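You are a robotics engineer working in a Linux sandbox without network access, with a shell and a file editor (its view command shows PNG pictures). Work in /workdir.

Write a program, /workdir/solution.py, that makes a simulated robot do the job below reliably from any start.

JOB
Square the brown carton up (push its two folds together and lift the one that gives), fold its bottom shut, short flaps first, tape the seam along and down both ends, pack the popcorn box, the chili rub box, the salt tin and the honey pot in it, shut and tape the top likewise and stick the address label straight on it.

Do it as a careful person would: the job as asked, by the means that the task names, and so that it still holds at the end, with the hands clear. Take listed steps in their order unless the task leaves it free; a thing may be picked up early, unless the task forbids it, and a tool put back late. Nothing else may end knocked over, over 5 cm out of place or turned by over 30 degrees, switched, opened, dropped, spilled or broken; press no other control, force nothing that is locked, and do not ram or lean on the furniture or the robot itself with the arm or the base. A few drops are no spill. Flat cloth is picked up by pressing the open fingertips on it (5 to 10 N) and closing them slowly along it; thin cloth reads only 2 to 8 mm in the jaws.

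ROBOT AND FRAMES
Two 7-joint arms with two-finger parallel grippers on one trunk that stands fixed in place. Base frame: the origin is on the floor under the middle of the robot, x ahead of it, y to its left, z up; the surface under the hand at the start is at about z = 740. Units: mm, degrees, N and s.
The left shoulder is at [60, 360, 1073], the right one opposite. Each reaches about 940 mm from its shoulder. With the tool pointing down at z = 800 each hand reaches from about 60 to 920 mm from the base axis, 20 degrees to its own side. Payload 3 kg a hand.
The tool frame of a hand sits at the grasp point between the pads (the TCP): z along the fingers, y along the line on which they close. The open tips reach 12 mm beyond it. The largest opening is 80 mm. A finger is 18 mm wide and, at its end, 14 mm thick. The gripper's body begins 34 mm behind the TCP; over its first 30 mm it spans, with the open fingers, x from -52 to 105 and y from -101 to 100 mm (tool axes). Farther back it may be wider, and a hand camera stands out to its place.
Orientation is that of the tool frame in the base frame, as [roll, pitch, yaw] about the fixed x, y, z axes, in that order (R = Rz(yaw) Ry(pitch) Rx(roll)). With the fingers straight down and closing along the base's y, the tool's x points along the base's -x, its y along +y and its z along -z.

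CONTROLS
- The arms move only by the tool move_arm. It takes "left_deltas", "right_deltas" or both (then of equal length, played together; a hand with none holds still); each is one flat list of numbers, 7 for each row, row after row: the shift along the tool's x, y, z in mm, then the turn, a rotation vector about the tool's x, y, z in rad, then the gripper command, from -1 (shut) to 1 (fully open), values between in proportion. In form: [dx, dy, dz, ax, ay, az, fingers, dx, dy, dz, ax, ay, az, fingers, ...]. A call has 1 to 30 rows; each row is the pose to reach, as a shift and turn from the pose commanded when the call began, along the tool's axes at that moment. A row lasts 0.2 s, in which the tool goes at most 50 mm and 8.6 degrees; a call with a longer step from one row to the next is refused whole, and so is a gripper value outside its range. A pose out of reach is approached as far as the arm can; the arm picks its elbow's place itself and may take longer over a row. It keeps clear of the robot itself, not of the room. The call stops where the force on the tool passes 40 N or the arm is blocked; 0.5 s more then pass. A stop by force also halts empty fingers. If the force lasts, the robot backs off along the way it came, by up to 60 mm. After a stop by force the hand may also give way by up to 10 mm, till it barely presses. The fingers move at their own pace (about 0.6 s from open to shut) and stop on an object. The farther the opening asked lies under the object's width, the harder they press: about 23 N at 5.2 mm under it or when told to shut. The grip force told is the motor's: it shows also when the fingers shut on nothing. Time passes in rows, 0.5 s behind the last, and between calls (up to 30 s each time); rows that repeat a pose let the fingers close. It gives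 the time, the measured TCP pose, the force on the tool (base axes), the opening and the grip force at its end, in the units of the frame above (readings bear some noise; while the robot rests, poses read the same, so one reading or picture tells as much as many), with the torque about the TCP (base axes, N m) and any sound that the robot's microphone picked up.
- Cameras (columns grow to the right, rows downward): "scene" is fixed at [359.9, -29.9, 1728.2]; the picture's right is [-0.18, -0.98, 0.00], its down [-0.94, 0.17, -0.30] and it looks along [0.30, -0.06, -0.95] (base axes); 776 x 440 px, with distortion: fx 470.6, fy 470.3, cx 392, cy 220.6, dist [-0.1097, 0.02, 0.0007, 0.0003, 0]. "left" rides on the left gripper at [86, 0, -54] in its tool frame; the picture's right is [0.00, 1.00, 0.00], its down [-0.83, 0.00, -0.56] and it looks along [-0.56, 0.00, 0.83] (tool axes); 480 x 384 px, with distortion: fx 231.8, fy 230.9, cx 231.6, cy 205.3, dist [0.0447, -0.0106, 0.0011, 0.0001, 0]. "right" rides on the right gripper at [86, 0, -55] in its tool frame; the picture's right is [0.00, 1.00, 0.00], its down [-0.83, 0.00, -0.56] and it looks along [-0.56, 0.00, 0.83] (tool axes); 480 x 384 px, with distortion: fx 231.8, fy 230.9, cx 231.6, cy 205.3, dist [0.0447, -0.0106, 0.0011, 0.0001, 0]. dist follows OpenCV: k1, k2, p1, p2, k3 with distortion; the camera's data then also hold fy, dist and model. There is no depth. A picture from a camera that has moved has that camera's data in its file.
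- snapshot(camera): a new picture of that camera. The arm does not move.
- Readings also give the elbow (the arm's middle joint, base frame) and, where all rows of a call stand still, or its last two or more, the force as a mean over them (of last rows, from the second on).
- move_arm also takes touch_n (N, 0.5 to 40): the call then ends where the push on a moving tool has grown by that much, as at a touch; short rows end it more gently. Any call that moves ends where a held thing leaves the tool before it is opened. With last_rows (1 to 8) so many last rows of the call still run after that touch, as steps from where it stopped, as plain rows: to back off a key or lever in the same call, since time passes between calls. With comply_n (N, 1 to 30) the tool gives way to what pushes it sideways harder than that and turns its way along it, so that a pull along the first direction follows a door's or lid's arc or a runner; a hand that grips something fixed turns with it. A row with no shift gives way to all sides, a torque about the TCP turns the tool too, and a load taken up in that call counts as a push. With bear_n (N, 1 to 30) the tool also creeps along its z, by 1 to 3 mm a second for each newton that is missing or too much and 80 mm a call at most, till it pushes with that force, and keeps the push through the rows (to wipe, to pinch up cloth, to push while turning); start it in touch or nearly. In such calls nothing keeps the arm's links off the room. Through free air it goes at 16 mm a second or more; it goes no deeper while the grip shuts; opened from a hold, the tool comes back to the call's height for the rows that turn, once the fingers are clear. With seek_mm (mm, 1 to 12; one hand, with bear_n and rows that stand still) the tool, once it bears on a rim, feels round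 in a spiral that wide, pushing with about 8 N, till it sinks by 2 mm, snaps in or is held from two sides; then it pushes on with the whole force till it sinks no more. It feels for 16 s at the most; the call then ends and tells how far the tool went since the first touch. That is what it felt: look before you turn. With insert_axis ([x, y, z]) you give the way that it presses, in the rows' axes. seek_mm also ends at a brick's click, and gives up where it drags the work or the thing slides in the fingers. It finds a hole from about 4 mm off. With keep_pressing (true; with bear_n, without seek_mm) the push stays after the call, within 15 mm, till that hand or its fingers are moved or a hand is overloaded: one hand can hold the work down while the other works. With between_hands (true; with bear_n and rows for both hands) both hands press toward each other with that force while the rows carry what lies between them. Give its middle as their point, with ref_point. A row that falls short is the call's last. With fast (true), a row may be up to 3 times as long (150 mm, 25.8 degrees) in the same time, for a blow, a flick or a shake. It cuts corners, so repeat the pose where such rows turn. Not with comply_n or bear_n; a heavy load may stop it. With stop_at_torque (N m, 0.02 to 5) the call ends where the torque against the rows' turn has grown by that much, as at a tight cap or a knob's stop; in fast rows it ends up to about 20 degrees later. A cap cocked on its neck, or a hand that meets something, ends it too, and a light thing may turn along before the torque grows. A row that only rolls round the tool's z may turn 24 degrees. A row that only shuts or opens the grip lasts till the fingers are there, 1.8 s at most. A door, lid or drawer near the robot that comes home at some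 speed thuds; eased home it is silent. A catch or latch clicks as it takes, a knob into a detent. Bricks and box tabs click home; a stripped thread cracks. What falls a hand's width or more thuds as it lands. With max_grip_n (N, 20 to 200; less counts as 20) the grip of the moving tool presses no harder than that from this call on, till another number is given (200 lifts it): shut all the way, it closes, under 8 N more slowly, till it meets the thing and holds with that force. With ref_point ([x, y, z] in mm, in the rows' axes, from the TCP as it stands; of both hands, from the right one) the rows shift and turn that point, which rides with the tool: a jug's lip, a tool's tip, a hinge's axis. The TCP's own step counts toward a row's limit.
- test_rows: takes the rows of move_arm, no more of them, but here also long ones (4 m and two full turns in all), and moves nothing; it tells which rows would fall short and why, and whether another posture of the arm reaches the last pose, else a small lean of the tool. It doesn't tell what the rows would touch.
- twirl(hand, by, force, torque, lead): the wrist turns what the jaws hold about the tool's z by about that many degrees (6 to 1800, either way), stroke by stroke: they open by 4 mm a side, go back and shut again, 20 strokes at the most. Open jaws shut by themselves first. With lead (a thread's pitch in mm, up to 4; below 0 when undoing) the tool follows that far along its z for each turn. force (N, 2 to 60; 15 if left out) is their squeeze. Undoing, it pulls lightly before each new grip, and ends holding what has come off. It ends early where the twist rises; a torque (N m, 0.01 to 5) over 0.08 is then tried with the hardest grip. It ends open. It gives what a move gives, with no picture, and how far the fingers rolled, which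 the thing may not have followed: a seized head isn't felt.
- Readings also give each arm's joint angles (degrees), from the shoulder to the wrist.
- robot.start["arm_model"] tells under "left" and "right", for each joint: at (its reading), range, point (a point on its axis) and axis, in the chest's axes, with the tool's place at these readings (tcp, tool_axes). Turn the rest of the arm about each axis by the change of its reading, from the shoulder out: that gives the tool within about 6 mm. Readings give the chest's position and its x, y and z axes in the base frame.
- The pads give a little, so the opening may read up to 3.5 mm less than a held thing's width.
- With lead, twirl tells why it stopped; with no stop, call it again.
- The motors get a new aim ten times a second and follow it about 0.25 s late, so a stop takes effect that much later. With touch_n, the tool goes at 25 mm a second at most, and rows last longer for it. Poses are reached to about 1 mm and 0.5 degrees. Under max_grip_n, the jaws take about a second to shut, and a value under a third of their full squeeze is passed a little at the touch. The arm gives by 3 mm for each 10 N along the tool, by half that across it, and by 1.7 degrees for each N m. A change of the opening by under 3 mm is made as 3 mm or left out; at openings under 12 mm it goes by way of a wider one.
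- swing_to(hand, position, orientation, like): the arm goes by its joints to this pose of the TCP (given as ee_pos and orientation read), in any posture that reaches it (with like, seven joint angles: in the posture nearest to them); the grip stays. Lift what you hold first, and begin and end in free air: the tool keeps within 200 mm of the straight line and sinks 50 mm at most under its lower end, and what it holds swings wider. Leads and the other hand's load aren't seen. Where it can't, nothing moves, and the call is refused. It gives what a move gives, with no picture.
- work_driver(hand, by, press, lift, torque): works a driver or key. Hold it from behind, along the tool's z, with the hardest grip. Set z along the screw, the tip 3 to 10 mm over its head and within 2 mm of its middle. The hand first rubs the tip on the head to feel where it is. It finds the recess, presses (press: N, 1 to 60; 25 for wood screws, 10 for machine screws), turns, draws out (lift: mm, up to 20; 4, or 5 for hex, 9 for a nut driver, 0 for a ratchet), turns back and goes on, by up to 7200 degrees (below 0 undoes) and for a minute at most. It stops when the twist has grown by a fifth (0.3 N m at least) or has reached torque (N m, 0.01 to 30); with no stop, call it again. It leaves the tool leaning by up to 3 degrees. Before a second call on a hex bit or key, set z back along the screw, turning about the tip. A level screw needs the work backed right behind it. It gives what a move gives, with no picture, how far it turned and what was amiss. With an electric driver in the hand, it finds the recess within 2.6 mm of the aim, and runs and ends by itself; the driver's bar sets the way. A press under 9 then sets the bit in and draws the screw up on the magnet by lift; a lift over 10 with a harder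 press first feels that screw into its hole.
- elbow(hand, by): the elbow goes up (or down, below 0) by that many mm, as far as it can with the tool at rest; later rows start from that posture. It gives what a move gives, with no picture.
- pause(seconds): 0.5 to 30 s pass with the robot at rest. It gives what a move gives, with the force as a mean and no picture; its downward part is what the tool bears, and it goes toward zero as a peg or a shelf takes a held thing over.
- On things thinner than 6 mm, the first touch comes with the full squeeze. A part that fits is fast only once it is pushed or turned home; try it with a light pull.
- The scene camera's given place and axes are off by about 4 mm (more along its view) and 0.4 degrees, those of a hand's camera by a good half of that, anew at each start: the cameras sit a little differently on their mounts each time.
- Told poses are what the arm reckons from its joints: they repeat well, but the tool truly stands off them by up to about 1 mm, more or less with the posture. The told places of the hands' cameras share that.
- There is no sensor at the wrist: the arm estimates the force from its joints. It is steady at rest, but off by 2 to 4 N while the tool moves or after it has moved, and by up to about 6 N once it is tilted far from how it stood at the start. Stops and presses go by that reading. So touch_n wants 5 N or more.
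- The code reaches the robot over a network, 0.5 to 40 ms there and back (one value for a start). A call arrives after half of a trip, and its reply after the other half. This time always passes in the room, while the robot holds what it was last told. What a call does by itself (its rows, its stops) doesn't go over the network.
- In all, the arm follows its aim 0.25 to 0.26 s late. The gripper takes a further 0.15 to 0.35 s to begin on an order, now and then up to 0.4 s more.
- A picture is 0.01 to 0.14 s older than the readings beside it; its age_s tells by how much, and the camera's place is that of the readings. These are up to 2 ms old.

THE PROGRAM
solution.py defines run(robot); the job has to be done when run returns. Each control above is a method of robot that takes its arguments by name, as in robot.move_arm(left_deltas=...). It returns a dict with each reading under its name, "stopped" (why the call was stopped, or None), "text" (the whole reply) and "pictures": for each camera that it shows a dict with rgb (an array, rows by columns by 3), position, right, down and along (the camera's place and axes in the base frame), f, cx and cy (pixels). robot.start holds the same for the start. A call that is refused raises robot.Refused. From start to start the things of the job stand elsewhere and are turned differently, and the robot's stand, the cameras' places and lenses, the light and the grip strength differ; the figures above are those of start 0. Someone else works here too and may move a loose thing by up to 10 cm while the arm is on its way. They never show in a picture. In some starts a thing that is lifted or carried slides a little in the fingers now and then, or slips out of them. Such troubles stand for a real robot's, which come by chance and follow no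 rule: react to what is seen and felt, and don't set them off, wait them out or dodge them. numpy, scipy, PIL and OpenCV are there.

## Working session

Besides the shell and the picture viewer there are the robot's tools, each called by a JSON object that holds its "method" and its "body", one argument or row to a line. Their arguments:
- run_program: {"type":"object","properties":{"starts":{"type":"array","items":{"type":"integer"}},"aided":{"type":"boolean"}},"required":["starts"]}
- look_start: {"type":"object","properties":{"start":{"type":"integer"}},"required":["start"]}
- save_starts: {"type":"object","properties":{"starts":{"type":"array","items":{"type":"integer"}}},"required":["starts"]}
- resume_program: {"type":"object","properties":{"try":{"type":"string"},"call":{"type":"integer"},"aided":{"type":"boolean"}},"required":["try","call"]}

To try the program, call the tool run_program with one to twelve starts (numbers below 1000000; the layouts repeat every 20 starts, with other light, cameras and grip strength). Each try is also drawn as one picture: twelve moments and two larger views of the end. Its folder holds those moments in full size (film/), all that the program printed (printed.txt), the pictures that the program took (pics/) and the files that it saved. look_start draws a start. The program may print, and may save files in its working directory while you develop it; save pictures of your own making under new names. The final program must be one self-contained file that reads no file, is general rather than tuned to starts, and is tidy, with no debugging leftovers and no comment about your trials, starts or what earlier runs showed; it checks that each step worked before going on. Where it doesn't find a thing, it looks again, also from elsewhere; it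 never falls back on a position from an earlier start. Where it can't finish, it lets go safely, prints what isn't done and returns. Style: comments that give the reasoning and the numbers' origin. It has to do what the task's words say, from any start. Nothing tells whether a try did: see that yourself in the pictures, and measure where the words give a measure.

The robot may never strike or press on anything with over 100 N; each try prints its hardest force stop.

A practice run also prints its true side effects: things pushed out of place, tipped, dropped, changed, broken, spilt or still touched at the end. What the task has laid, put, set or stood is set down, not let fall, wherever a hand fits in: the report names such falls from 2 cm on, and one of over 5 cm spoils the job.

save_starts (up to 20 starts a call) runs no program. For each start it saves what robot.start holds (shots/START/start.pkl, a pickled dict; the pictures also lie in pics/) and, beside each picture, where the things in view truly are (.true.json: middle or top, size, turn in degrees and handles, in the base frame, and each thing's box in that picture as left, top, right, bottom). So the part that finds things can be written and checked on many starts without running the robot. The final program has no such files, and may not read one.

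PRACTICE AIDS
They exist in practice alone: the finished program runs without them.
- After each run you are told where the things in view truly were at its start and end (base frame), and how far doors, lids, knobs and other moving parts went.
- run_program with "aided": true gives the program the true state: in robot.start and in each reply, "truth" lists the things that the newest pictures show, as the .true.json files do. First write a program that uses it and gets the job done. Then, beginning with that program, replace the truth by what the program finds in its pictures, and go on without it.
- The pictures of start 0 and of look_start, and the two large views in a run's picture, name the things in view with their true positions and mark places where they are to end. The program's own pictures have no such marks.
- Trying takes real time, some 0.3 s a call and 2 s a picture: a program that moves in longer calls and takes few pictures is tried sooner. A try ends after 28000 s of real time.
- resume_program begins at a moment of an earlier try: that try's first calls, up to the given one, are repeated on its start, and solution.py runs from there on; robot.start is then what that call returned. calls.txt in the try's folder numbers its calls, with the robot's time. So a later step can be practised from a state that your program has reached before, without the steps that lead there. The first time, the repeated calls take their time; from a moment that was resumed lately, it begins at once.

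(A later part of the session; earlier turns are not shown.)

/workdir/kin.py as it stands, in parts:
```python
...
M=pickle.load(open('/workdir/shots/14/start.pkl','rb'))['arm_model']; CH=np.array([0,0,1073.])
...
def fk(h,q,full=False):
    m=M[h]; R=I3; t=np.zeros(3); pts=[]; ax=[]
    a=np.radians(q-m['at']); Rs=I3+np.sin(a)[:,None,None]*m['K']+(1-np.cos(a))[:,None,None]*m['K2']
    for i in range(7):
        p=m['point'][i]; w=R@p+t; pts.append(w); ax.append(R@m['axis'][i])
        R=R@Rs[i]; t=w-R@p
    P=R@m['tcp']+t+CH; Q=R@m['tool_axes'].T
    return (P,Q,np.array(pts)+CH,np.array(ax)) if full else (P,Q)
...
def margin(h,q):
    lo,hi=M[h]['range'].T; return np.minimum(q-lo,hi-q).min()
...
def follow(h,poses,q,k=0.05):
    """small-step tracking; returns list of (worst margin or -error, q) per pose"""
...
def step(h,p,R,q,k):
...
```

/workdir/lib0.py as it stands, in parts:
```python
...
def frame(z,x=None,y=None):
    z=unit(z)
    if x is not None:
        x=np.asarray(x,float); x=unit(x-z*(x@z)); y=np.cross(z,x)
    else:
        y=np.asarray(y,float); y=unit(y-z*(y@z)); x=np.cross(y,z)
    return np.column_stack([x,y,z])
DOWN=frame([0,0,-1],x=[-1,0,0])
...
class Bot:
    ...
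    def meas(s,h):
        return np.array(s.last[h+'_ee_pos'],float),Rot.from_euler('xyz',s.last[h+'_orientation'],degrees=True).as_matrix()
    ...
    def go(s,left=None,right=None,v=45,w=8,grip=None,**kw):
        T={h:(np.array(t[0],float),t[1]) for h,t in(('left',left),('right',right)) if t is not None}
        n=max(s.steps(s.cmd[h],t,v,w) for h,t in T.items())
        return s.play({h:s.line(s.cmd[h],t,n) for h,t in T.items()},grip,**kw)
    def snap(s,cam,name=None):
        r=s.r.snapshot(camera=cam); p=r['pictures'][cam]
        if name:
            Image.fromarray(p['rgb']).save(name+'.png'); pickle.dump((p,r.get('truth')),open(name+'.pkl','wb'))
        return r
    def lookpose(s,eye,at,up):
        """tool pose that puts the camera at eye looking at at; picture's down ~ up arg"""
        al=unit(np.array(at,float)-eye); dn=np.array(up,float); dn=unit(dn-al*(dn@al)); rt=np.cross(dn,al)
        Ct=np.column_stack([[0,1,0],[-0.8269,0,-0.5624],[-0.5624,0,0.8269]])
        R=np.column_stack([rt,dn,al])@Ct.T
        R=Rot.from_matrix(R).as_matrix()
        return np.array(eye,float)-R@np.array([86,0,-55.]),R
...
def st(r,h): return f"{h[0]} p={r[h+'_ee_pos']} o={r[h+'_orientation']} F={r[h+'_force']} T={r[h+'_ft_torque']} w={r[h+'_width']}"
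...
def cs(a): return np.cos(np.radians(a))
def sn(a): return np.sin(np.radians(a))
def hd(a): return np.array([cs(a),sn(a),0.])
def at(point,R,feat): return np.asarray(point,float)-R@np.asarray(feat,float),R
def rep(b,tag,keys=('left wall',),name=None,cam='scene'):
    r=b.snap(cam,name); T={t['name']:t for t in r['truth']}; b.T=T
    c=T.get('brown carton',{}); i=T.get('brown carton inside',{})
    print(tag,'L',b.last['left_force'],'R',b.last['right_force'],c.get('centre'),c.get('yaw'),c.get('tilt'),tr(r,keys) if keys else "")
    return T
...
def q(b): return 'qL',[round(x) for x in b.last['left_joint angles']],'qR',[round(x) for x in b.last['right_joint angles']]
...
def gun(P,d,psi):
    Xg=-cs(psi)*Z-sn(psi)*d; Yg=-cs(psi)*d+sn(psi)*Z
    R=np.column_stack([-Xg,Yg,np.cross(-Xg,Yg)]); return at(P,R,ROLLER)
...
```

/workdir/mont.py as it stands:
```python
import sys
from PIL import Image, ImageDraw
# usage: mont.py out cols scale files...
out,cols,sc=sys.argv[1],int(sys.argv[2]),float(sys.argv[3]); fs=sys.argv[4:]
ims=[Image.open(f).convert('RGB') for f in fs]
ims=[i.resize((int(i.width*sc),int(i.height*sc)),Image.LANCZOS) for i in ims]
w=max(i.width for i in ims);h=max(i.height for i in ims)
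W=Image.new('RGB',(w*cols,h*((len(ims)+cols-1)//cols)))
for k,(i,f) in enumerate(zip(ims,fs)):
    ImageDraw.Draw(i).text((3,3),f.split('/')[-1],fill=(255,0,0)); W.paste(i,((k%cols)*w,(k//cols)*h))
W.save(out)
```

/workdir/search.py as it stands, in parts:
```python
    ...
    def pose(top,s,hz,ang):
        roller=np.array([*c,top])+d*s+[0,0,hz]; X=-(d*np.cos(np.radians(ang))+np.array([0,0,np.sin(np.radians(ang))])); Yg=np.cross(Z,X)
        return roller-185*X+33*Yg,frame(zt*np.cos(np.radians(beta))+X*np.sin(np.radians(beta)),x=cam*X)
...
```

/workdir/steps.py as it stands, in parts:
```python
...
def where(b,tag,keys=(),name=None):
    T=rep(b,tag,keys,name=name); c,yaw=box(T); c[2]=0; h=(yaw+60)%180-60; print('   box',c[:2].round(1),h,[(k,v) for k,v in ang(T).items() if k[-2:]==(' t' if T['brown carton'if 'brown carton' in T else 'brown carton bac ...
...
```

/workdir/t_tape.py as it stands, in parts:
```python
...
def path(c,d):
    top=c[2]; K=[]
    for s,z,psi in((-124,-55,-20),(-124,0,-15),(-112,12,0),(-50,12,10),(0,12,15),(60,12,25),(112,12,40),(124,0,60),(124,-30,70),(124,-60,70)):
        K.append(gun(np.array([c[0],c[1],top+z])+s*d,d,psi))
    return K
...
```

View /workdir/v/m1.png

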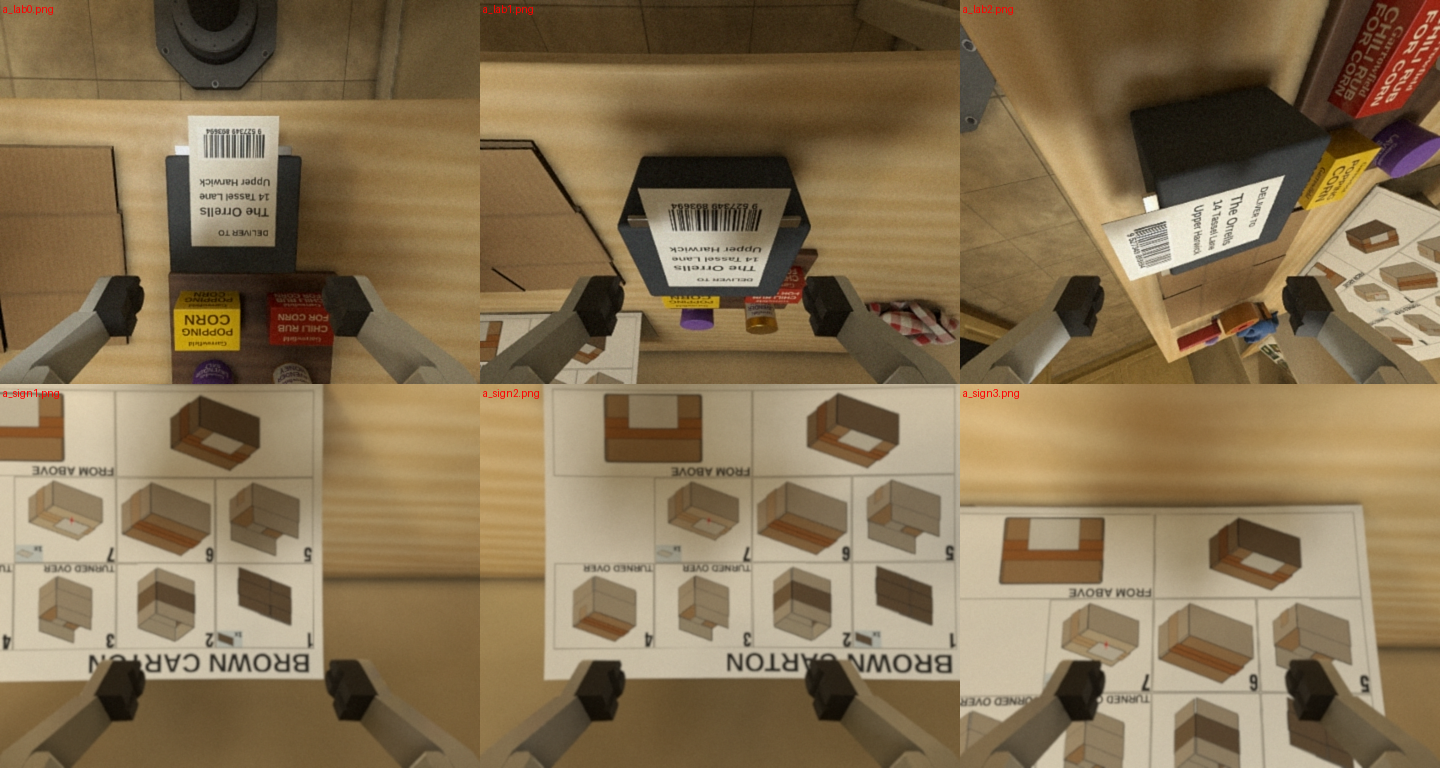

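```bash
cd /workdir; cat >> steps.py <<'E'
def tape(b,top,gp):
    c,e,n,h=where(b,'tape'); c[2]=top; d=-e
    def L(s,h,lean=20): return at(c+d*s+Z*h,frame(-Z*cs(lean)-d*sn(lean),x=d),[9,0,12])
    def L2(h,lean=30,y=60): return at(c+n*y+Z*h,frame(-Z*cs(lean)-n*sn(lean),x=n),[9,0,12])
    G=lambda s,z,psi: gun(c+d*s+Z*z,d,psi)
    def pr(t): print(t,'R',b.last['right_force'],'L',b.last['left_force'],end='\n')
    b.go(right=(gp+Z*130,DOWN),left=L(85,130),grip={'right':0.1,'left':1}); b.go(right=(gp,DOWN),v=20); b.grip('right',-1,5); b.go(right=(gp+Z*230,DOWN),v=30)
    b.go(left=L(85,60),v=20); b.go(left=L(85,-8),v=5); where(b,'held')
    b.via({'right':[(np.array([520,-560,1100.]),DOWN),(np.array([520,-450,1150.]),G(0,0,0)[1]),G(-100,130,-10),G(-145,40,-10)]}); b.go(right=G(-135,-55,-10),v=15); pr('free'); print(q(b))
    b.go(right=G(-119,-55,-10),v=3); pr('far'); b.via({'right':[G(-119,z,-10) for z in(-45,-30,-15,-5)]+[G(-122,5,-10),G(-120,14,-10),G(-112,20,-5),G(-104,14,0),G(-104,8,0)]},3); pr('top')
    b.go(right=G(20,8,0),v=6); pr('mid')
    b.go(left=L(85,20),v=6); b.go(left=L(150,100)); p,R=L2(80); b.go(left=(p+n*60+d*60,R)); b.go(left=L2(25)); b.go(left=L2(-8),v=5); pr('L2')
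    b.via({'right':[G(*a) for a in((40,8,5),(60,8,10),(80,10,10),(100,11,10),(112,12,15),(122,12,15),(132,6,30),(134,-5,55),(128,-10,62))]},3); print(q(b))
    for a in((118,-10,62),(118,-58,62),(119,-58,50),(120,-58,42),(121,-58,36),(123,-58,30),(123,-63,30),(140,-63,30),(180,-40,30)): b.go(right=G(*a),v=4,w=3); pr(a)
    print(q(b)); b.go(right=G(170,90,10)); p,R=b.cmd['left']; b.go(right=(np.array([520,-500,1150.]),G(0,0,0)[1]),left=(p+Z*120,R))
    b.go(right=([520,-560,1100],DOWN)); where(b,'taped',name='taped')
E
cat > solution.py <<'E'
import sys; sys.path.insert(0,'/workdir')
from steps import *
def run(robot):
    b=Bot(robot); b.last=robot.pause(seconds=0.5); b.g={'left':1,'right':1}
    b.go(left=([520,-100,1020],DOWN),right=([600,-560,1020],DOWN))
    tape(b,849.5,np.array([600,-720,769.]))
    gp=np.array([620,-577,769.]); b.go(right=(gp+Z*60,DOWN)); b.go(right=(gp,DOWN),v=8); b.grip('right',0.3,4); b.go(right=(gp+Z*200,DOWN)); b.snap('right','r0')
    b.go(left=([450,60,950],frame(X*cs(45)-Z*sn(45),x=-X))); b.snap('left','l0'); where(b,'end',name='end')
E
```

```text
(no output)
```

{"method": "resume_program", "body": {
  "try": "051_start14",
  "call": 448,
  "aided": true
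}}

```text
start 14: the program ran to its end; ended at 755 s after 43 calls; force stops 0; side effects: none; picture: runs/052_start14/film.png
truly, at the start (base frame, mm): brown carton middle [629.0, -185.0, 742.0], turned -90.0 degrees; popcorn box middle [700.0, 32.0, 771.0], turned -90.0 degrees; brown carton inside top [581.0, -185.0, 818.0], turned -90.0 degrees; chili rub box middle [700.0, 138.0, 768.0], turned -90.0 degrees; salt tin middle [796.0, 35.0, 772.0], turned -90.0 degrees; honey pot middle [796.0, 135.0, 775.0], turned -90.0 degrees; address label middle [537.0, 60.0, 815.0], turned -90.0 degrees; brown carton back wall middle [629.0, -335.0, 751.0], turned to 178.0 degrees (shut 90.0, open 0.0); brown carton back bottom flap middle [537.0, -335.0, 751.0], turned to 0.0 degrees (shut 90.0, open 0.0); brown carton back top flap middle [720.0, -335.0, 751.0], turned to 0.0 degrees (shut 90.0, open 0.0); brown carton front bottom flap middle [537.0, -185.0, 742.0], turned to 0.0 degrees (shut 90.0, open 0.0); label feeder middle [563.0, 60.0, 777.0], turned -90.0 degrees; brown carton left bottom flap middle [541.0, -150.0, 748.0], turned to 0.0 degrees (shut 90.0, open 0.0); brown carton left wall middle [629.0, -150.0, 748.0], turned to 2.0 degrees (shut 90.0, open 0.0); brown carton front top flap middle [720.0, -185.0, 742.0], turned to 0.0 degrees (shut 90.0, open 0.0); red tape gun middle [659.0, -559.0, 769.0], turned 0.0 degrees
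truly, at the end (base frame, mm): brown carton middle [628.0, -309.0, 795.0], turned -169.0 degrees; address label middle [537.0, 60.0, 815.0], turned -90.0 degrees; label feeder middle [563.0, 60.0, 777.0], turned -90.0 degrees; red tape gun middle [660.0, -560.0, 769.0], turned 0.0 degrees; brown carton back wall middle [597.0, -159.0, 795.0], turned to 91.1 degrees (shut 90.0, open 0.0); brown carton back top flap middle [604.0, -196.0, 848.0], turned to 90.3 degrees (shut 90.0, open 0.0); brown carton front top flap middle [621.0, -272.0, 848.0], turned to 90.3 degrees (shut 90.0, open 0.0); brown carton right top flap middle [540.0, -247.0, 844.0], turned to 90.0 degrees (shut 90.0, open 0.0); brown carton right wall middle [502.0, -255.0, 795.0], turned to 88.9 degrees (shut 90.0, open 0.0); gift board middle [748.0, 85.0, 746.0], turned -90.0 degrees; brown carton back bottom flap middle [604.0, -196.0, 742.0], turned to 90.0 degrees (shut 90.0, open 0.0); sachet middle [638.0, -870.0, 751.0], turned -90.0 degrees; brown carton front bottom flap middle [621.0, -272.0, 742.0], turned to 90.0 degrees (shut 90.0, open 0.0); brown carton left top flap middle [685.0, -221.0, 844.0], turned to 90.0 degrees (shut 90.0, open 0.0); brown carton left wall middle [722.0, -213.0, 795.0], turned to 88.9 degrees (shut 90.0, open 0.0); blue t-shirt middle [838.0, -866.0, 768.0], its own corners (two of the hem, then the upper outer ends) [[775.0, -848.0, 742.0], [804.0, -935.0, 742.0], [834.0, -962.0, 741.0], [794.0, -783.0, 741.0]], the middle of its top edge [938.0, -887.0, 742.0], 20% lying open
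truly, parts that move: brown carton back wall turns from 90 (shut) to 0 (open) degrees: 178 at the start, 91.1 to 178 on the way, 91.1 at the end; brown carton back bottom flap turns from 90 (shut) to 0 (open) degrees: 0 at the start, 0 to 90 on the way, 90 at the end; brown carton back top flap turns from 90 (shut) to 0 (open) degrees: 0 at the start, -70.9 to 90.3 on the way, 90.3 at the end; brown carton front bottom flap turns from 90 (shut) to 0 (open) degrees: 0 at the start, 0 to 90 on the way, 90 at the end; brown carton left bottom flap turns from 90 (shut) to 0 (open) degrees: 0 at the start, 0 to 89.7 on the way, 89.7 at the end; brown carton left wall turns from 90 (shut) to 0 (open) degrees: 2 at the start, 2 to 88.9 on the way, 88.9 at the end; brown carton front top flap turns from 90 (shut) to 0 (open) degrees: 0 at the start, -72.7 to 90.4 on the way, 90.3 at the end; brown carton left top flap turns from 90 (shut) to 0 (open) degrees: 0 at the start, 0 to 142.1 on the way, 90 at the end
tape L [-0.3, -2.2, -0.2] R [-2.2, -0.3, 0.2] [625.0, -310.0, 795.0] -170.0 90 
   box [ 610.2 -234.4] 10.0 [('back t', 42), ('right t', 88), ('front t', 40), ('left t', 87)]
held L [1.2, -1.9, 10.7] R [-1.6, -0.9, -3.3] [625.0, -310.0, 795.0] -170.0 90 
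   box [ 610.2 -234.4] 10.0 [('right t', 90), ('back t', 90), ('front t', 89), ('left t', 90)]
free R [1.5, 0.2, -4.3] L [1.9, -2.3, 10.5]
('qL', [39, 53, 24, 74, -47, 54, 90], 'qR', [-22, 76, 42, 48, 46, 90, 78])
far R [5.9, 1.1, -4.0] L [1.8, -1.9, 10.1]
top R [1.7, -1.3, 11.1] L [3.1, -3.5, 9.7]
CLEAR 14 L24 R0 row 20/21
mid R [4.0, 1.1, 16.1] L [3.2, -3.2, 9.6]
CLEAR 13 L24 R0 row 4/5
L2 R [1.6, -0.8, 13.6] L [-1.0, -1.3, 10.4]
('qL', [1, 62, 51, 91, -44, 27, -19], 'qR', [-88, 15, 63, 156, 52, 90, -40])
(118, -10, 62) R [-6.3, -2.1, -5.3] L [1.3, -2.3, 10.0]
(118, -58, 62) R [-6.1, -1.9, -2.8] L [0.7, -1.6, 10.3]
(119, -58, 50) R [-4.6, -1.5, -6.3] L [1.1, -2.2, 9.9]
(120, -58, 42) R [-4.5, -2.4, -3.4] L [1.9, -3.3, 9.2]
(121, -58, 36) R [-12.3, -4.5, 1.8] L [3.2, -2.9, 9.2]
(123, -58, 30) R [-13.8, -4.0, 6.6] L [5.4, -2.7, 8.6]
(123, -63, 30) R [-17.5, -3.4, 12.9] L [6.2, -2.8, 8.8]
(140, -63, 30) R [1.5, -1.4, -6.0] L [4.8, -2.3, 9.5]
(180, -40, 30) R [1.5, 0.3, -4.2] L [4.5, -1.6, 9.9]
('qL', [1, 62, 51, 90, -44, 26, -19], 'qR', [-82, 9, 59, 152, 58, 96, -6])
taped L [1.0, -2.9, -0.7] R [-1.1, -1.2, -2.8] [628.0, -309.0, 795.0] -169.0 90 
   box [ 611.9 -233.7] 11.0 [('back t', 90), ('front t', 90), ('right t', 90), ('left t', 90)]
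end L [1.7, -1.6, -1.6] R [-1.7, -0.8, 0.9] [628.0, -309.0, 795.0] -169.0 90 
   box [ 611.9 -233.7] 11.0 [('back t', 90), ('front t', 90), ('right t', 90), ('left t', 90)]
```

```bash
cd /workdir; cut -c1-220 runs/052_start14/printed.txt | head -6; tail -1 runs/052_start14/calls.txt; cd runs/052_start14; python3 ../../mont.py ../../v/m1.png 2 1 taped.png end.png
```

```text
tape L [-0.3, -2.2, -0.2] R [-2.2, -0.3, 0.2] [625.0, -310.0, 795.0] -170.0 90 
   box [ 610.2 -234.4] 10.0 [('back t', 42), ('right t', 88), ('front t', 40), ('left t', 87)]
held L [1.2, -1.9, 10.7] R [-1.6, -0.9, -3.3] [625.0, -310.0, 795.0] -170.0 90 
   box [ 610.2 -234.4] 10.0 [('right t', 90), ('back t', 90), ('front t', 89), ('left t', 90)]
free R [1.5, 0.2, -4.3] L [1.9, -2.3, 10.5]
('qL', [39, 53, 24, 74, -47, 54, 90], 'qR', [-22, 76, 42, 48, 46, 90, 78])
491 755.4 s snapshot
```

View /workdir/v/m1.png

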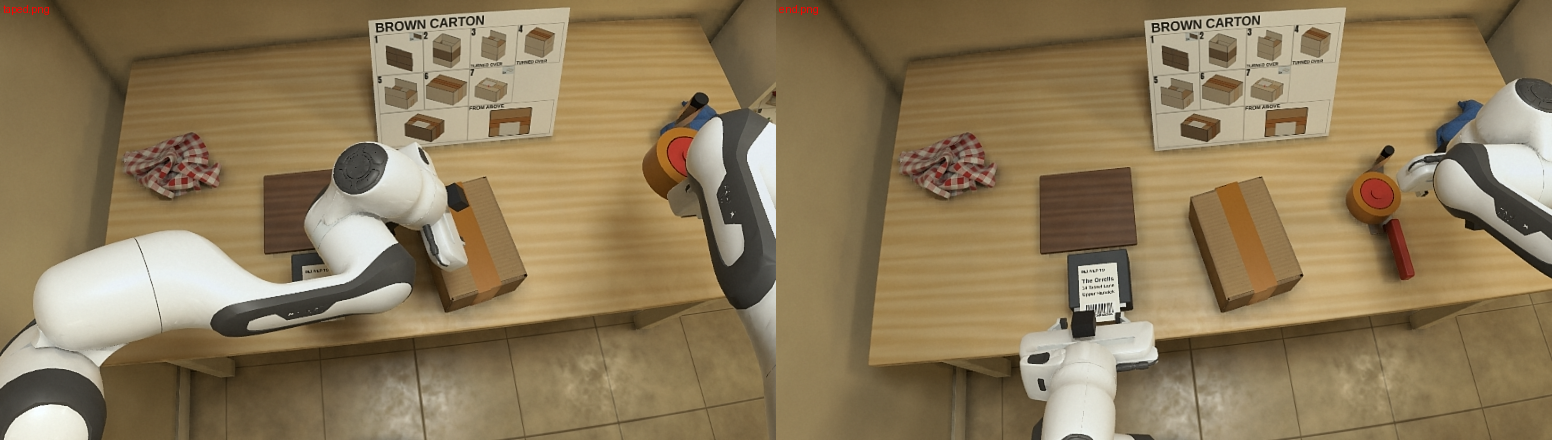

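```bash
cd /workdir
cat > solution.py <<'E'
import sys; sys.path.insert(0,'/workdir')
from steps import *
def run(robot):
    b=Bot(robot); b.last=robot.pause(seconds=0.5); b.g={'left':1,'right':1}
    T=rep(b,'s'); l=T['address label']; f=hd(l['yaw']+90); s=np.cross(Z,f); end=np.array(l['centre'])-57*f
    P=lambda a,z,tau=20: at(end+f*a+Z*z,frame(f*cs(tau)-Z*sn(tau),x=s),[0,0,12])
    b.go(left=P(-20,120,40),right=([560,-330,1050],DOWN),grip={'left':-0.2,'right':-1}); b.go(right=b.lookpose(np.array([520,-130,900.]),[520,60,850],[0,0,-1])); print(q(b))
    b.go(left=P(-30,50)); b.go(left=P(-25,0),v=15); b.snap('left','l0'); b.go(left=P(13,0),v=6); b.snap('left','l1'); b.snap('right','r0'); print(q(b))
    b.grip('left',-1,5); print(st(b.last,'left')); b.snap('left','l2'); b.snap('right','r1')
    for i,(a,z) in enumerate(((16,15),(20,35),(25,60),(25,90),(25,120))):
        b.go(left=P(a,z),v=4); rep(b,f'{z}',('label',)); b.snap('right',f'r{i+2}')
    b.snap('left','l3')
E
```

```text
(no output)
```

{"method": "resume_program", "body": {
  "try": "052_start14",
  "call": 491,
  "aided": true
}}

```text
start 14: the program ran to its end; ended at 780 s after 29 calls; force stops 1, the hardest at 55 N; side effects: parcel label is still touched; parcel back top is still touched; picture: runs/053_start14/film.png
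truly, at the start (base frame, mm): brown carton middle [629.0, -185.0, 742.0], turned -90.0 degrees; popcorn box middle [700.0, 32.0, 771.0], turned -90.0 degrees; brown carton inside top [581.0, -185.0, 818.0], turned -90.0 degrees; chili rub box middle [700.0, 138.0, 768.0], turned -90.0 degrees; salt tin middle [796.0, 35.0, 772.0], turned -90.0 degrees; honey pot middle [796.0, 135.0, 775.0], turned -90.0 degrees; address label middle [537.0, 60.0, 815.0], turned -90.0 degrees; brown carton back wall middle [629.0, -335.0, 751.0], turned to 178.0 degrees (shut 90.0, open 0.0); brown carton back bottom flap middle [537.0, -335.0, 751.0], turned to 0.0 degrees (shut 90.0, open 0.0); brown carton back top flap middle [720.0, -335.0, 751.0], turned to 0.0 degrees (shut 90.0, open 0.0); brown carton front bottom flap middle [537.0, -185.0, 742.0], turned to 0.0 degrees (shut 90.0, open 0.0); label feeder middle [563.0, 60.0, 777.0], turned -90.0 degrees; brown carton left bottom flap middle [541.0, -150.0, 748.0], turned to 0.0 degrees (shut 90.0, open 0.0); brown carton left wall middle [629.0, -150.0, 748.0], turned to 2.0 degrees (shut 90.0, open 0.0); brown carton front top flap middle [720.0, -185.0, 742.0], turned to 0.0 degrees (shut 90.0, open 0.0); red tape gun middle [659.0, -559.0, 769.0], turned 0.0 degrees
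truly, at the end (base frame, mm): brown carton middle [619.0, -303.0, 795.0], turned -172.0 degrees; address label middle [541.0, 60.0, 909.0], turned -90.0 degrees; brown carton back top flap middle [600.0, -189.0, 848.0], turned to 90.2 degrees (shut 90.0, open 0.0); brown carton back wall middle [595.0, -151.0, 795.0], turned to 91.1 degrees (shut 90.0, open 0.0); brown carton right top flap middle [534.0, -237.0, 844.0], turned to 89.9 degrees (shut 90.0, open 0.0); brown carton right wall middle [496.0, -243.0, 795.0], turned to 88.9 degrees (shut 90.0, open 0.0); brown carton front top flap middle [614.0, -265.0, 848.0], turned to 90.2 degrees (shut 90.0, open 0.0); label feeder middle [563.0, 60.0, 777.0], turned -90.0 degrees; brown carton left top flap middle [680.0, -218.0, 844.0], turned to 89.9 degrees (shut 90.0, open 0.0); brown carton back bottom flap middle [600.0, -189.0, 742.0], turned to 90.0 degrees (shut 90.0, open 0.0); brown carton left wall middle [718.0, -212.0, 795.0], turned to 88.9 degrees (shut 90.0, open 0.0); gift board middle [748.0, 85.0, 746.0], turned -90.0 degrees
truly, parts that move: brown carton back wall turns from 90 (shut) to 0 (open) degrees: 178 at the start, 91.1 to 178 on the way, 91.1 at the end; brown carton back bottom flap turns from 90 (shut) to 0 (open) degrees: 0 at the start, 0 to 90 on the way, 90 at the end; brown carton back top flap turns from 90 (shut) to 0 (open) degrees: 0 at the start, 0 to 90.3 on the way, 90.2 at the end; brown carton front bottom flap turns from 90 (shut) to 0 (open) degrees: 0 at the start, 0 to 0 on the way, 0 at the end; brown carton left bottom flap turns from 90 (shut) to 0 (open) degrees: 0 at the start, 0 to 89.7 on the way, 89.7 at the end; brown carton left wall turns from 90 (shut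) to 0 (open) degrees: 2 at the start, 2 to 88.9 on the way, 88.9 at the end; brown carton front top flap turns from 90 (shut) to 0 (open) degrees: 0 at the start, 0 to 90.4 on the way, 90.2 at the end; brown carton right top flap turns from 90 (shut) to 0 (open) degrees: 87.6 at the start, 87.6 to 90.3 on the way, 89.9 at the end
s L [1.7, -1.3, -1.6] R [-1.8, -0.8, 1.0] [628.0, -309.0, 795.0] -169.0 90 C left wall:88.9
STOP stopped in row 15 (right hand): the force on the tool passed its limit at 55 N (the readings are from after the stop); the commanded pose is now the m
('qL', [134, 42, -82, 158, 8, -12, -34], 'qR', [-54, 60, 62, 124, 38, 54, 30])
('qL', [122, 84, -56, 147, 27, -27, -11], 'qR', [-54, 61, 62, 123, 38, 55, 30])
l p=[481.1, 60.1, 823.6] o=[109.3, 0.2, 89.6] F=[2.1, -1.0, 10.8] T=[-0.06, -0.55, 0.39] w=1.6
15 L [1.5, 0.2, -1.8] R [-0.6, 0.9, 0.8] [619.0, -303.0, 795.0] -172.0 90 address label@[540.0, 60.0, 824.0] y-90.0 t8; label feeder@[563.0, 60.0, 777.0] y-90.0 t0
35 L [1.5, -0.6, -3.0] R [-0.8, 0.6, 1.2] [619.0, -303.0, 795.0] -172.0 90 address label@[541.0, 60.0, 835.0] y-90.0 t21; label feeder@[563.0, 60.0, 777.0] y-90.0 t0
60 L [2.4, -0.4, -0.9] R [-0.2, 0.5, 1.1] [619.0, -303.0, 795.0] -172.0 90 address label@[541.0, 60.0, 850.0] y-90.0 t35; label feeder@[563.0, 60.0, 777.0] y-90.0 t0
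90 L [2.4, -0.9, -1.8] R [-0.3, 0.4, 1.3] [619.0, -303.0, 795.0] -172.0 90 address label@[541.0, 60.0, 880.0] y-90.0 t35; label feeder@[563.0, 60.0, 777.0] y-90.0 t0
120 L [2.6, 0.3, -1.4] R [-0.6, 0.2, 1.1] [619.0, -303.0, 795.0] -172.0 90 address label@[541.0, 60.0, 909.0] y-90.0 t35; label feeder@[563.0, 60.0, 777.0] y-90.0 t0
```

```bash
cd /workdir; tail -1 runs/053_start14/calls.txt; cd runs/053_start14; python3 ../../mont.py ../../v/m1.png 4 0.9 l0.png l1.png l2.png l3.png r0.png r1.png r2.png r3.png r4.png r5.png r6.png
```

```text
520 780.5 s snapshot
```

View /workdir/v/m1.png

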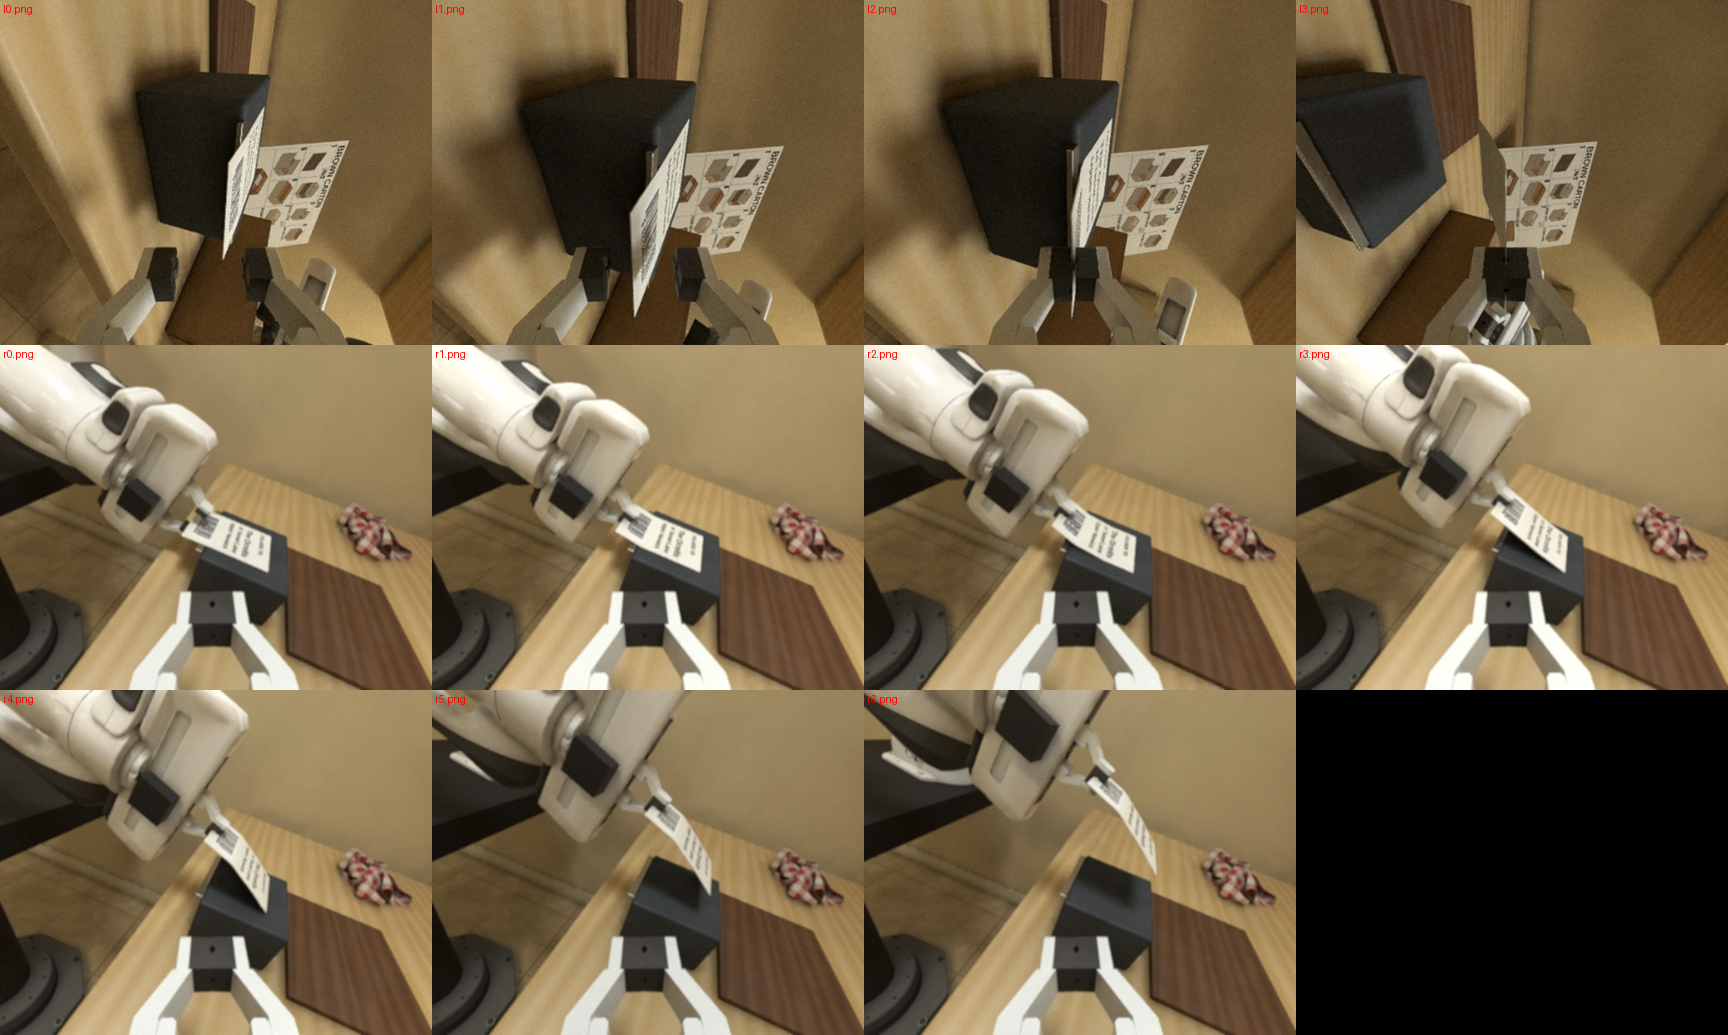

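```bash
cd /workdir
cat >> kin.py <<'E'
def options(h,p,R,n=30,seed=0):
    rng=np.random.default_rng(seed); lo,hi=M[h]['range'].T; out=[]
    for i in range(n):
        q=lo+(hi-lo)*(0.15+0.7*rng.random(7))
        for j in range(14): q,e=step(h,p,R,q,0.3)
        q,e=step(h,p,R,q,0)
        if e<1 and all(np.abs(q-o).max()>25 for o in out): out.append(q)
    return sorted(out,key=lambda q:-margin(h,q))
E
cat > t1.py <<'E'
from lib0 import *
import kin
for h in('left','right'):
 for tau in(25,40):
  for side in(1,-1):
    f=X; s=side*Y; p,R=at([480,60,818],frame(f*cs(tau)-Z*sn(tau),x=s),[0,0,12])
    for q in kin.options(h,p,R,16)[:2]:
        o=[]
        for x,y,a in((462,20,20),(470,80,-22),(507,50,0),(470,30,-10)):
            f2=hd(a); P=at([x,y,818],frame(f2*cs(tau)-Z*sn(tau),x=side*hd(a+90)),[0,0,12]); o.append(round(kin.follow(h,[P],q)[-1][0]))
        f2=hd(10); Rp=frame(f2*cs(45)-Z*sn(45),x=side*hd(100)); r=kin.follow(h,[(p+Z*120,R),at([570,-280,960],Rp,[0,0,12]),at([570,-280,872],Rp,[0,0,12])],q)
        print(h,tau,side,q.round().astype(int),round(kin.margin(h,q)),'elbow',kin.fk(h,q,True)[2][3].round(),o,'place',[round(a) for a,_ in r],r[-1][1].round().astype(int))
E
python3 t1.py
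```

```text
left 25 1 [  71   24  -23  141 -124   48   81] 33 elbow [ 154.  182. 1330.] [36, 4, 38, 30] place [27, 31, 41] [ 64  58 -10  66 -46  50   9]
left 25 1 [  33   23   13  143 -127   59   73] 31 elbow [ 213.  237. 1334.] [34, 3, 36, 28] place [27, 31, 40] [ 47  59  20  64 -72  61  15]
left 25 -1 [ -67  -50  118  136 -123   21  -76] 38 elbow [  24.   84. 1245.] [39, 3, 40, 28] place [33, 18, 19] [-100  -63  144   68  -18   43 -182]
left 25 -1 [  87   29  -38  140 -122   41  -94] 34 elbow [ 121.  153. 1318.] [36, 4, 39, 31] place [27, 29, 31] [  70   59  -18   66  -38   48 -174]
left 40 1 [  62   21  -21  138 -120   30   69] 36 elbow [ 172.  212. 1342.] [37, 3, 41, 33] place [30, 33, 41] [ 64  58  -9  65 -47  50   9]
left 40 1 [  31   19   10  139 -121   38   63] 35 elbow [ 208.  255. 1345.] [36, 7, 39, 34] place [30, 33, 40] [ 49  59  16  64 -68  59  14]
left 40 -1 [ -81  -37  123  133 -126   12  -90] 38 elbow [  94.  127. 1299.] [38, -10, 38, 25] place [26, -203, -187] [-100  -99   63   40  -89  -33  -41]
left 40 -1 [  76   24  -35  137 -120   25 -106] 37 elbow [ 151.  188. 1335.] [38, 1, 42, 32] place [30, 30, 32] [  69   58  -17   66  -39   48 -174]
right 25 1 [  89   37  -34  124 -103   38 -109] 50 elbow [ 111. -117. 1286.] [22, 51, 51, 47] place [43, -78, -101] [  20   12  -10  135 -164   12  -83]
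right 25 1 [  59   31   -3  126 -111   53 -114] 48 elbow [ 183. -163. 1302.] [21, 51, 50, 46] place [43, -69, -79] [   0   12    8  135 -164   12  -93]
right 25 -1 [  82   34  -26  125 -105   42   70] 49 elbow [ 131. -129. 1293.] [22, 51, 48, 47] place [43, -76, -96] [  16   12   -6  135 -164   12   95]
right 25 -1 [  46   31   11  126 -113   58   64] 48 elbow [ 211. -182. 1302.] [20, 50, 48, 46] place [43, -64, -67] [ -14   13   21  135 -164   12   79]
right 40 1 [  82   33  -34  124  -94   23 -124] 50 elbow [ 135. -139. 1301.] [22, 51, 53, 46] place [44, -75, -95] [  15   12   -5  135 -164   12  -85]
right 40 1 [  55   28   -5  124 -101   36 -126] 50 elbow [ 191. -182. 1314.] [26, 51, 52, 46] place [44, -68, -77] [  -2   12   10  135 -164   12  -94]
right 40 -1 [ 76  31 -26 124 -96  27  56] 50 elbow [ 151. -150. 1306.] [24, 51, 52, 46] place [44, -74, -90] [  11   12   -2  135 -164   12   93]
right 40 -1 [  50   28    1  124 -102   38   53] 50 elbow [ 201. -190. 1314.] [27, 51, 52, 46] place [45, -66, -71] [  -8   12   16  135 -164   12   83]
```

```bash
cd /workdir; cat >> lib0.py <<'E'
def _swing(s,h,pose,like=None):
    kw={} if like is None else {'like':[float(x) for x in like]}
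    s.last=s.r.swing_to(hand=h,position=[float(x) for x in pose[0]],orientation=[float(x) for x in Rot.from_matrix(pose[1]).as_euler('xyz',degrees=True)],**kw); s.cmd[h]=s.meas(h)
    if s.last['stopped']: print('STOP',s.last['stopped'])
Bot.swing=_swing
E
cat > solution.py <<'E'
import sys; sys.path.insert(0,'/workdir')
from steps import *
def run(robot):
    b=Bot(robot); b.last=robot.pause(seconds=0.5); b.g={'left':1,'right':1}
    c,e,n,h=where(b,'s'); T=b.T; l=T['address label']; f=hd(l['yaw']+90); end=np.array(l['centre'])-57*f
    def P(o,f,a,z,tau): return at(o+f*a+Z*z,frame(f*cs(tau)-Z*sn(tau),x=np.cross(Z,f)),[0,0,12])
    b.go(left=([520,150,1050],DOWN),right=([600,-500,1050],DOWN),grip={'left':-0.2,'right':-0.4}); b.swing('left',P(end,f,-20,140,28),[50,23,0,142,-125,50,75]); print(q(b))
    c[2]=849.5; o=c-n*36
    b.go(right=b.lookpose(np.array([600,-540,980.]),o+Z*20,[0,0,-1]))
    b.go(left=P(end,f,-30,50,28)); b.go(left=P(end,f,-22,18,28),v=15); b.go(left=P(end,f,13,4,28),v=6); print(q(b))
    b.grip('left',-1,5); print(st(b.last,'left'))
    b.via({'left':[P(end,f,a,z,28) for a,z in((15,15),(20,35),(26,60),(28,90),(28,150))]},4); rep(b,'up',('label',))
    b.go(left=P(o,e,-14,130,28)); rep(b,'over',('label',)); b.snap('right','r0'); print(q(b))
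    for i,(a,z,t) in enumerate(((-14,78,28),(-14,68,28),(-26,54,32),(-34,40,38),(-39,30,42),(-41,22,45))):
        b.go(left=P(o,e,a,z,t),v=4); rep(b,f'{z}',('address',)); b.snap('right',f'r{i+1}')
    print(q(b)); b.snap('left','l0')
E
```

```text
(no output)
```

{"method": "resume_program", "body": {
  "try": "052_start14",
  "call": 491,
  "aided": true
}}

```text
start 14: the program ran to its end; ended at 791 s after 33 calls; force stops 0; side effects: parcel label is still touched; picture: runs/054_start14/film.png
truly, at the start (base frame, mm): brown carton middle [629.0, -185.0, 742.0], turned -90.0 degrees; popcorn box middle [700.0, 32.0, 771.0], turned -90.0 degrees; brown carton inside top [581.0, -185.0, 818.0], turned -90.0 degrees; chili rub box middle [700.0, 138.0, 768.0], turned -90.0 degrees; salt tin middle [796.0, 35.0, 772.0], turned -90.0 degrees; honey pot middle [796.0, 135.0, 775.0], turned -90.0 degrees; address label middle [537.0, 60.0, 815.0], turned -90.0 degrees; brown carton back wall middle [629.0, -335.0, 751.0], turned to 178.0 degrees (shut 90.0, open 0.0); brown carton back bottom flap middle [537.0, -335.0, 751.0], turned to 0.0 degrees (shut 90.0, open 0.0); brown carton back top flap middle [720.0, -335.0, 751.0], turned to 0.0 degrees (shut 90.0, open 0.0); brown carton front bottom flap middle [537.0, -185.0, 742.0], turned to 0.0 degrees (shut 90.0, open 0.0); label feeder middle [563.0, 60.0, 777.0], turned -90.0 degrees; brown carton left bottom flap middle [541.0, -150.0, 748.0], turned to 0.0 degrees (shut 90.0, open 0.0); brown carton left wall middle [629.0, -150.0, 748.0], turned to 2.0 degrees (shut 90.0, open 0.0); brown carton front top flap middle [720.0, -185.0, 742.0], turned to 0.0 degrees (shut 90.0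, open 0.0); red tape gun middle [659.0, -559.0, 769.0], turned 0.0 degrees
truly, at the end (base frame, mm): brown carton middle [625.0, -311.0, 795.0], turned -169.0 degrees; address label middle [621.0, -269.0, 865.0], turned -79.0 degrees; brown carton right top flap middle [537.0, -248.0, 844.0], turned to 90.0 degrees (shut 90.0, open 0.0); brown carton front top flap middle [618.0, -273.0, 848.0], turned to 90.3 degrees (shut 90.0, open 0.0); brown carton back top flap middle [601.0, -198.0, 848.0], turned to 90.3 degrees (shut 90.0, open 0.0); brown carton right wall middle [500.0, -256.0, 795.0], turned to 88.9 degrees (shut 90.0, open 0.0); brown carton left top flap middle [682.0, -222.0, 844.0], turned to 90.0 degrees (shut 90.0, open 0.0); brown carton back wall middle [594.0, -160.0, 795.0], turned to 91.1 degrees (shut 90.0, open 0.0); red tape gun middle [660.0, -560.0, 769.0], turned 0.0 degrees; brown carton left wall middle [720.0, -215.0, 795.0], turned to 88.9 degrees (shut 90.0, open 0.0); label feeder middle [563.0, 60.0, 777.0], turned -90.0 degrees; carton leaflet middle [978.0, -290.0, 873.0], turned -90.0 degrees; gift board middle [748.0, 85.0, 746.0], turned -90.0 degrees
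truly, parts that move: brown carton back wall turns from 90 (shut) to 0 (open) degrees: 178 at the start, 91.1 to 178 on the way, 91.1 at the end; brown carton back bottom flap turns from 90 (shut) to 0 (open) degrees: 0 at the start, 0 to 90 on the way, 90 at the end; brown carton back top flap turns from 90 (shut) to 0 (open) degrees: 0 at the start, 0 to 90.3 on the way, 90.3 at the end; brown carton front bottom flap turns from 90 (shut) to 0 (open) degrees: 0 at the start, 0 to 90 on the way, 90 at the end; brown carton left bottom flap turns from 90 (shut) to 0 (open) degrees: 0 at the start, 0 to 0 on the way, 0 at the end; brown carton left wall turns from 90 (shut) to 0 (open) degrees: 2 at the start, 2 to 88.9 on the way, 88.9 at the end; brown carton front top flap turns from 90 (shut) to 0 (open) degrees: 0 at the start, 0 to 90.3 on the way, 90.3 at the end; brown carton right top flap turns from 90 (shut) to 0 (open) degrees: 90 at the start, 90 to 90 on the way, 90 at the end
s L [1.7, -1.3, -1.6] R [-1.8, -0.8, 1.0] [628.0, -309.0, 795.0] -169.0 90 
   box [ 611.9 -233.7] 11.0 [('back t', 90), ('front t', 90), ('right t', 90), ('left t', 90)]
('qL', [49, -4, -3, 150, -111, 43, 54], 'qR', [-81, 8, 69, 118, -8, 60, -9])
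('qL', [47, 22, -2, 140, -126, 49, 74], 'qR', [-73, 66, 48, 98, 41, 91, 47])
l p=[481.2, 59.6, 830.2] o=[117.0, 0.2, 89.9] F=[-4.2, 3.7, 11.3] T=[-0.17, -0.56, 0.25] w=0.8
up L [1.4, -0.4, -1.6] R [0.6, -0.7, 0.8] [628.0, -309.0, 795.0] -169.0 90 address label@[544.0, 60.0, 935.0] y-90.0 t42; label feeder@[563.0, 60.0, 777.0] y-90.0 t0
over L [2.1, 0.3, 0.3] R [1.8, 1.9, -0.7] [628.0, -309.0, 795.0] -169.0 90 address label@[639.0, -265.0, 950.0] y-79.0 t42; label feeder@[563.0, 60.0, 777.0] y-90.0 t0
('qL', [55, 52, 7, 64, -76, 64, 17], 'qR', [-73, 66, 48, 98, 41, 91, 47])
78 L [1.2, -0.2, -0.5] R [2.3, 1.2, -1.0] [628.0, -309.0, 795.0] -169.0 90 address label@[639.0, -265.0, 898.0] y-79.0 t42
68 L [1.3, -0.1, -0.4] R [2.3, 1.2, -1.0] [628.0, -309.0, 795.0] -169.0 90 address label@[639.0, -265.0, 888.0] y-79.0 t42
54 L [2.6, 0.6, -0.1] R [2.2, 1.1, -1.0] [628.0, -309.0, 795.0] -169.0 90 address label@[632.0, -267.0, 879.0] y-79.0 t33
40 L [1.3, -0.1, -0.4] R [2.4, 1.5, -0.8] [628.0, -309.0, 795.0] -169.0 90 address label@[627.0, -268.0, 873.0] y-79.0 t24
30 L [2.4, -0.1, -0.7] R [2.4, 1.5, -0.8] [628.0, -309.0, 795.0] -169.0 90 address label@[624.0, -268.0, 868.0] y-79.0 t15
22 L [1.8, -0.7, 0.2] R [2.4, 1.5, -0.8] [625.0, -311.0, 795.0] -169.0 90 address label@[621.0, -269.0, 864.0] y-79.0 t1
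('qL', [50, 59, 13, 62, -66, 59, 13], 'qR', [-73, 66, 48, 98, 41, 91, 47])
```

```bash
cd /workdir; tail -1 runs/054_start14/calls.txt; cd runs/054_start14; python3 ../../mont.py ../../v/m1.png 4 0.9 r0.png r1.png r2.png r3.png r4.png r5.png r6.png l0.png
```

```text
524 791.2 s snapshot
```

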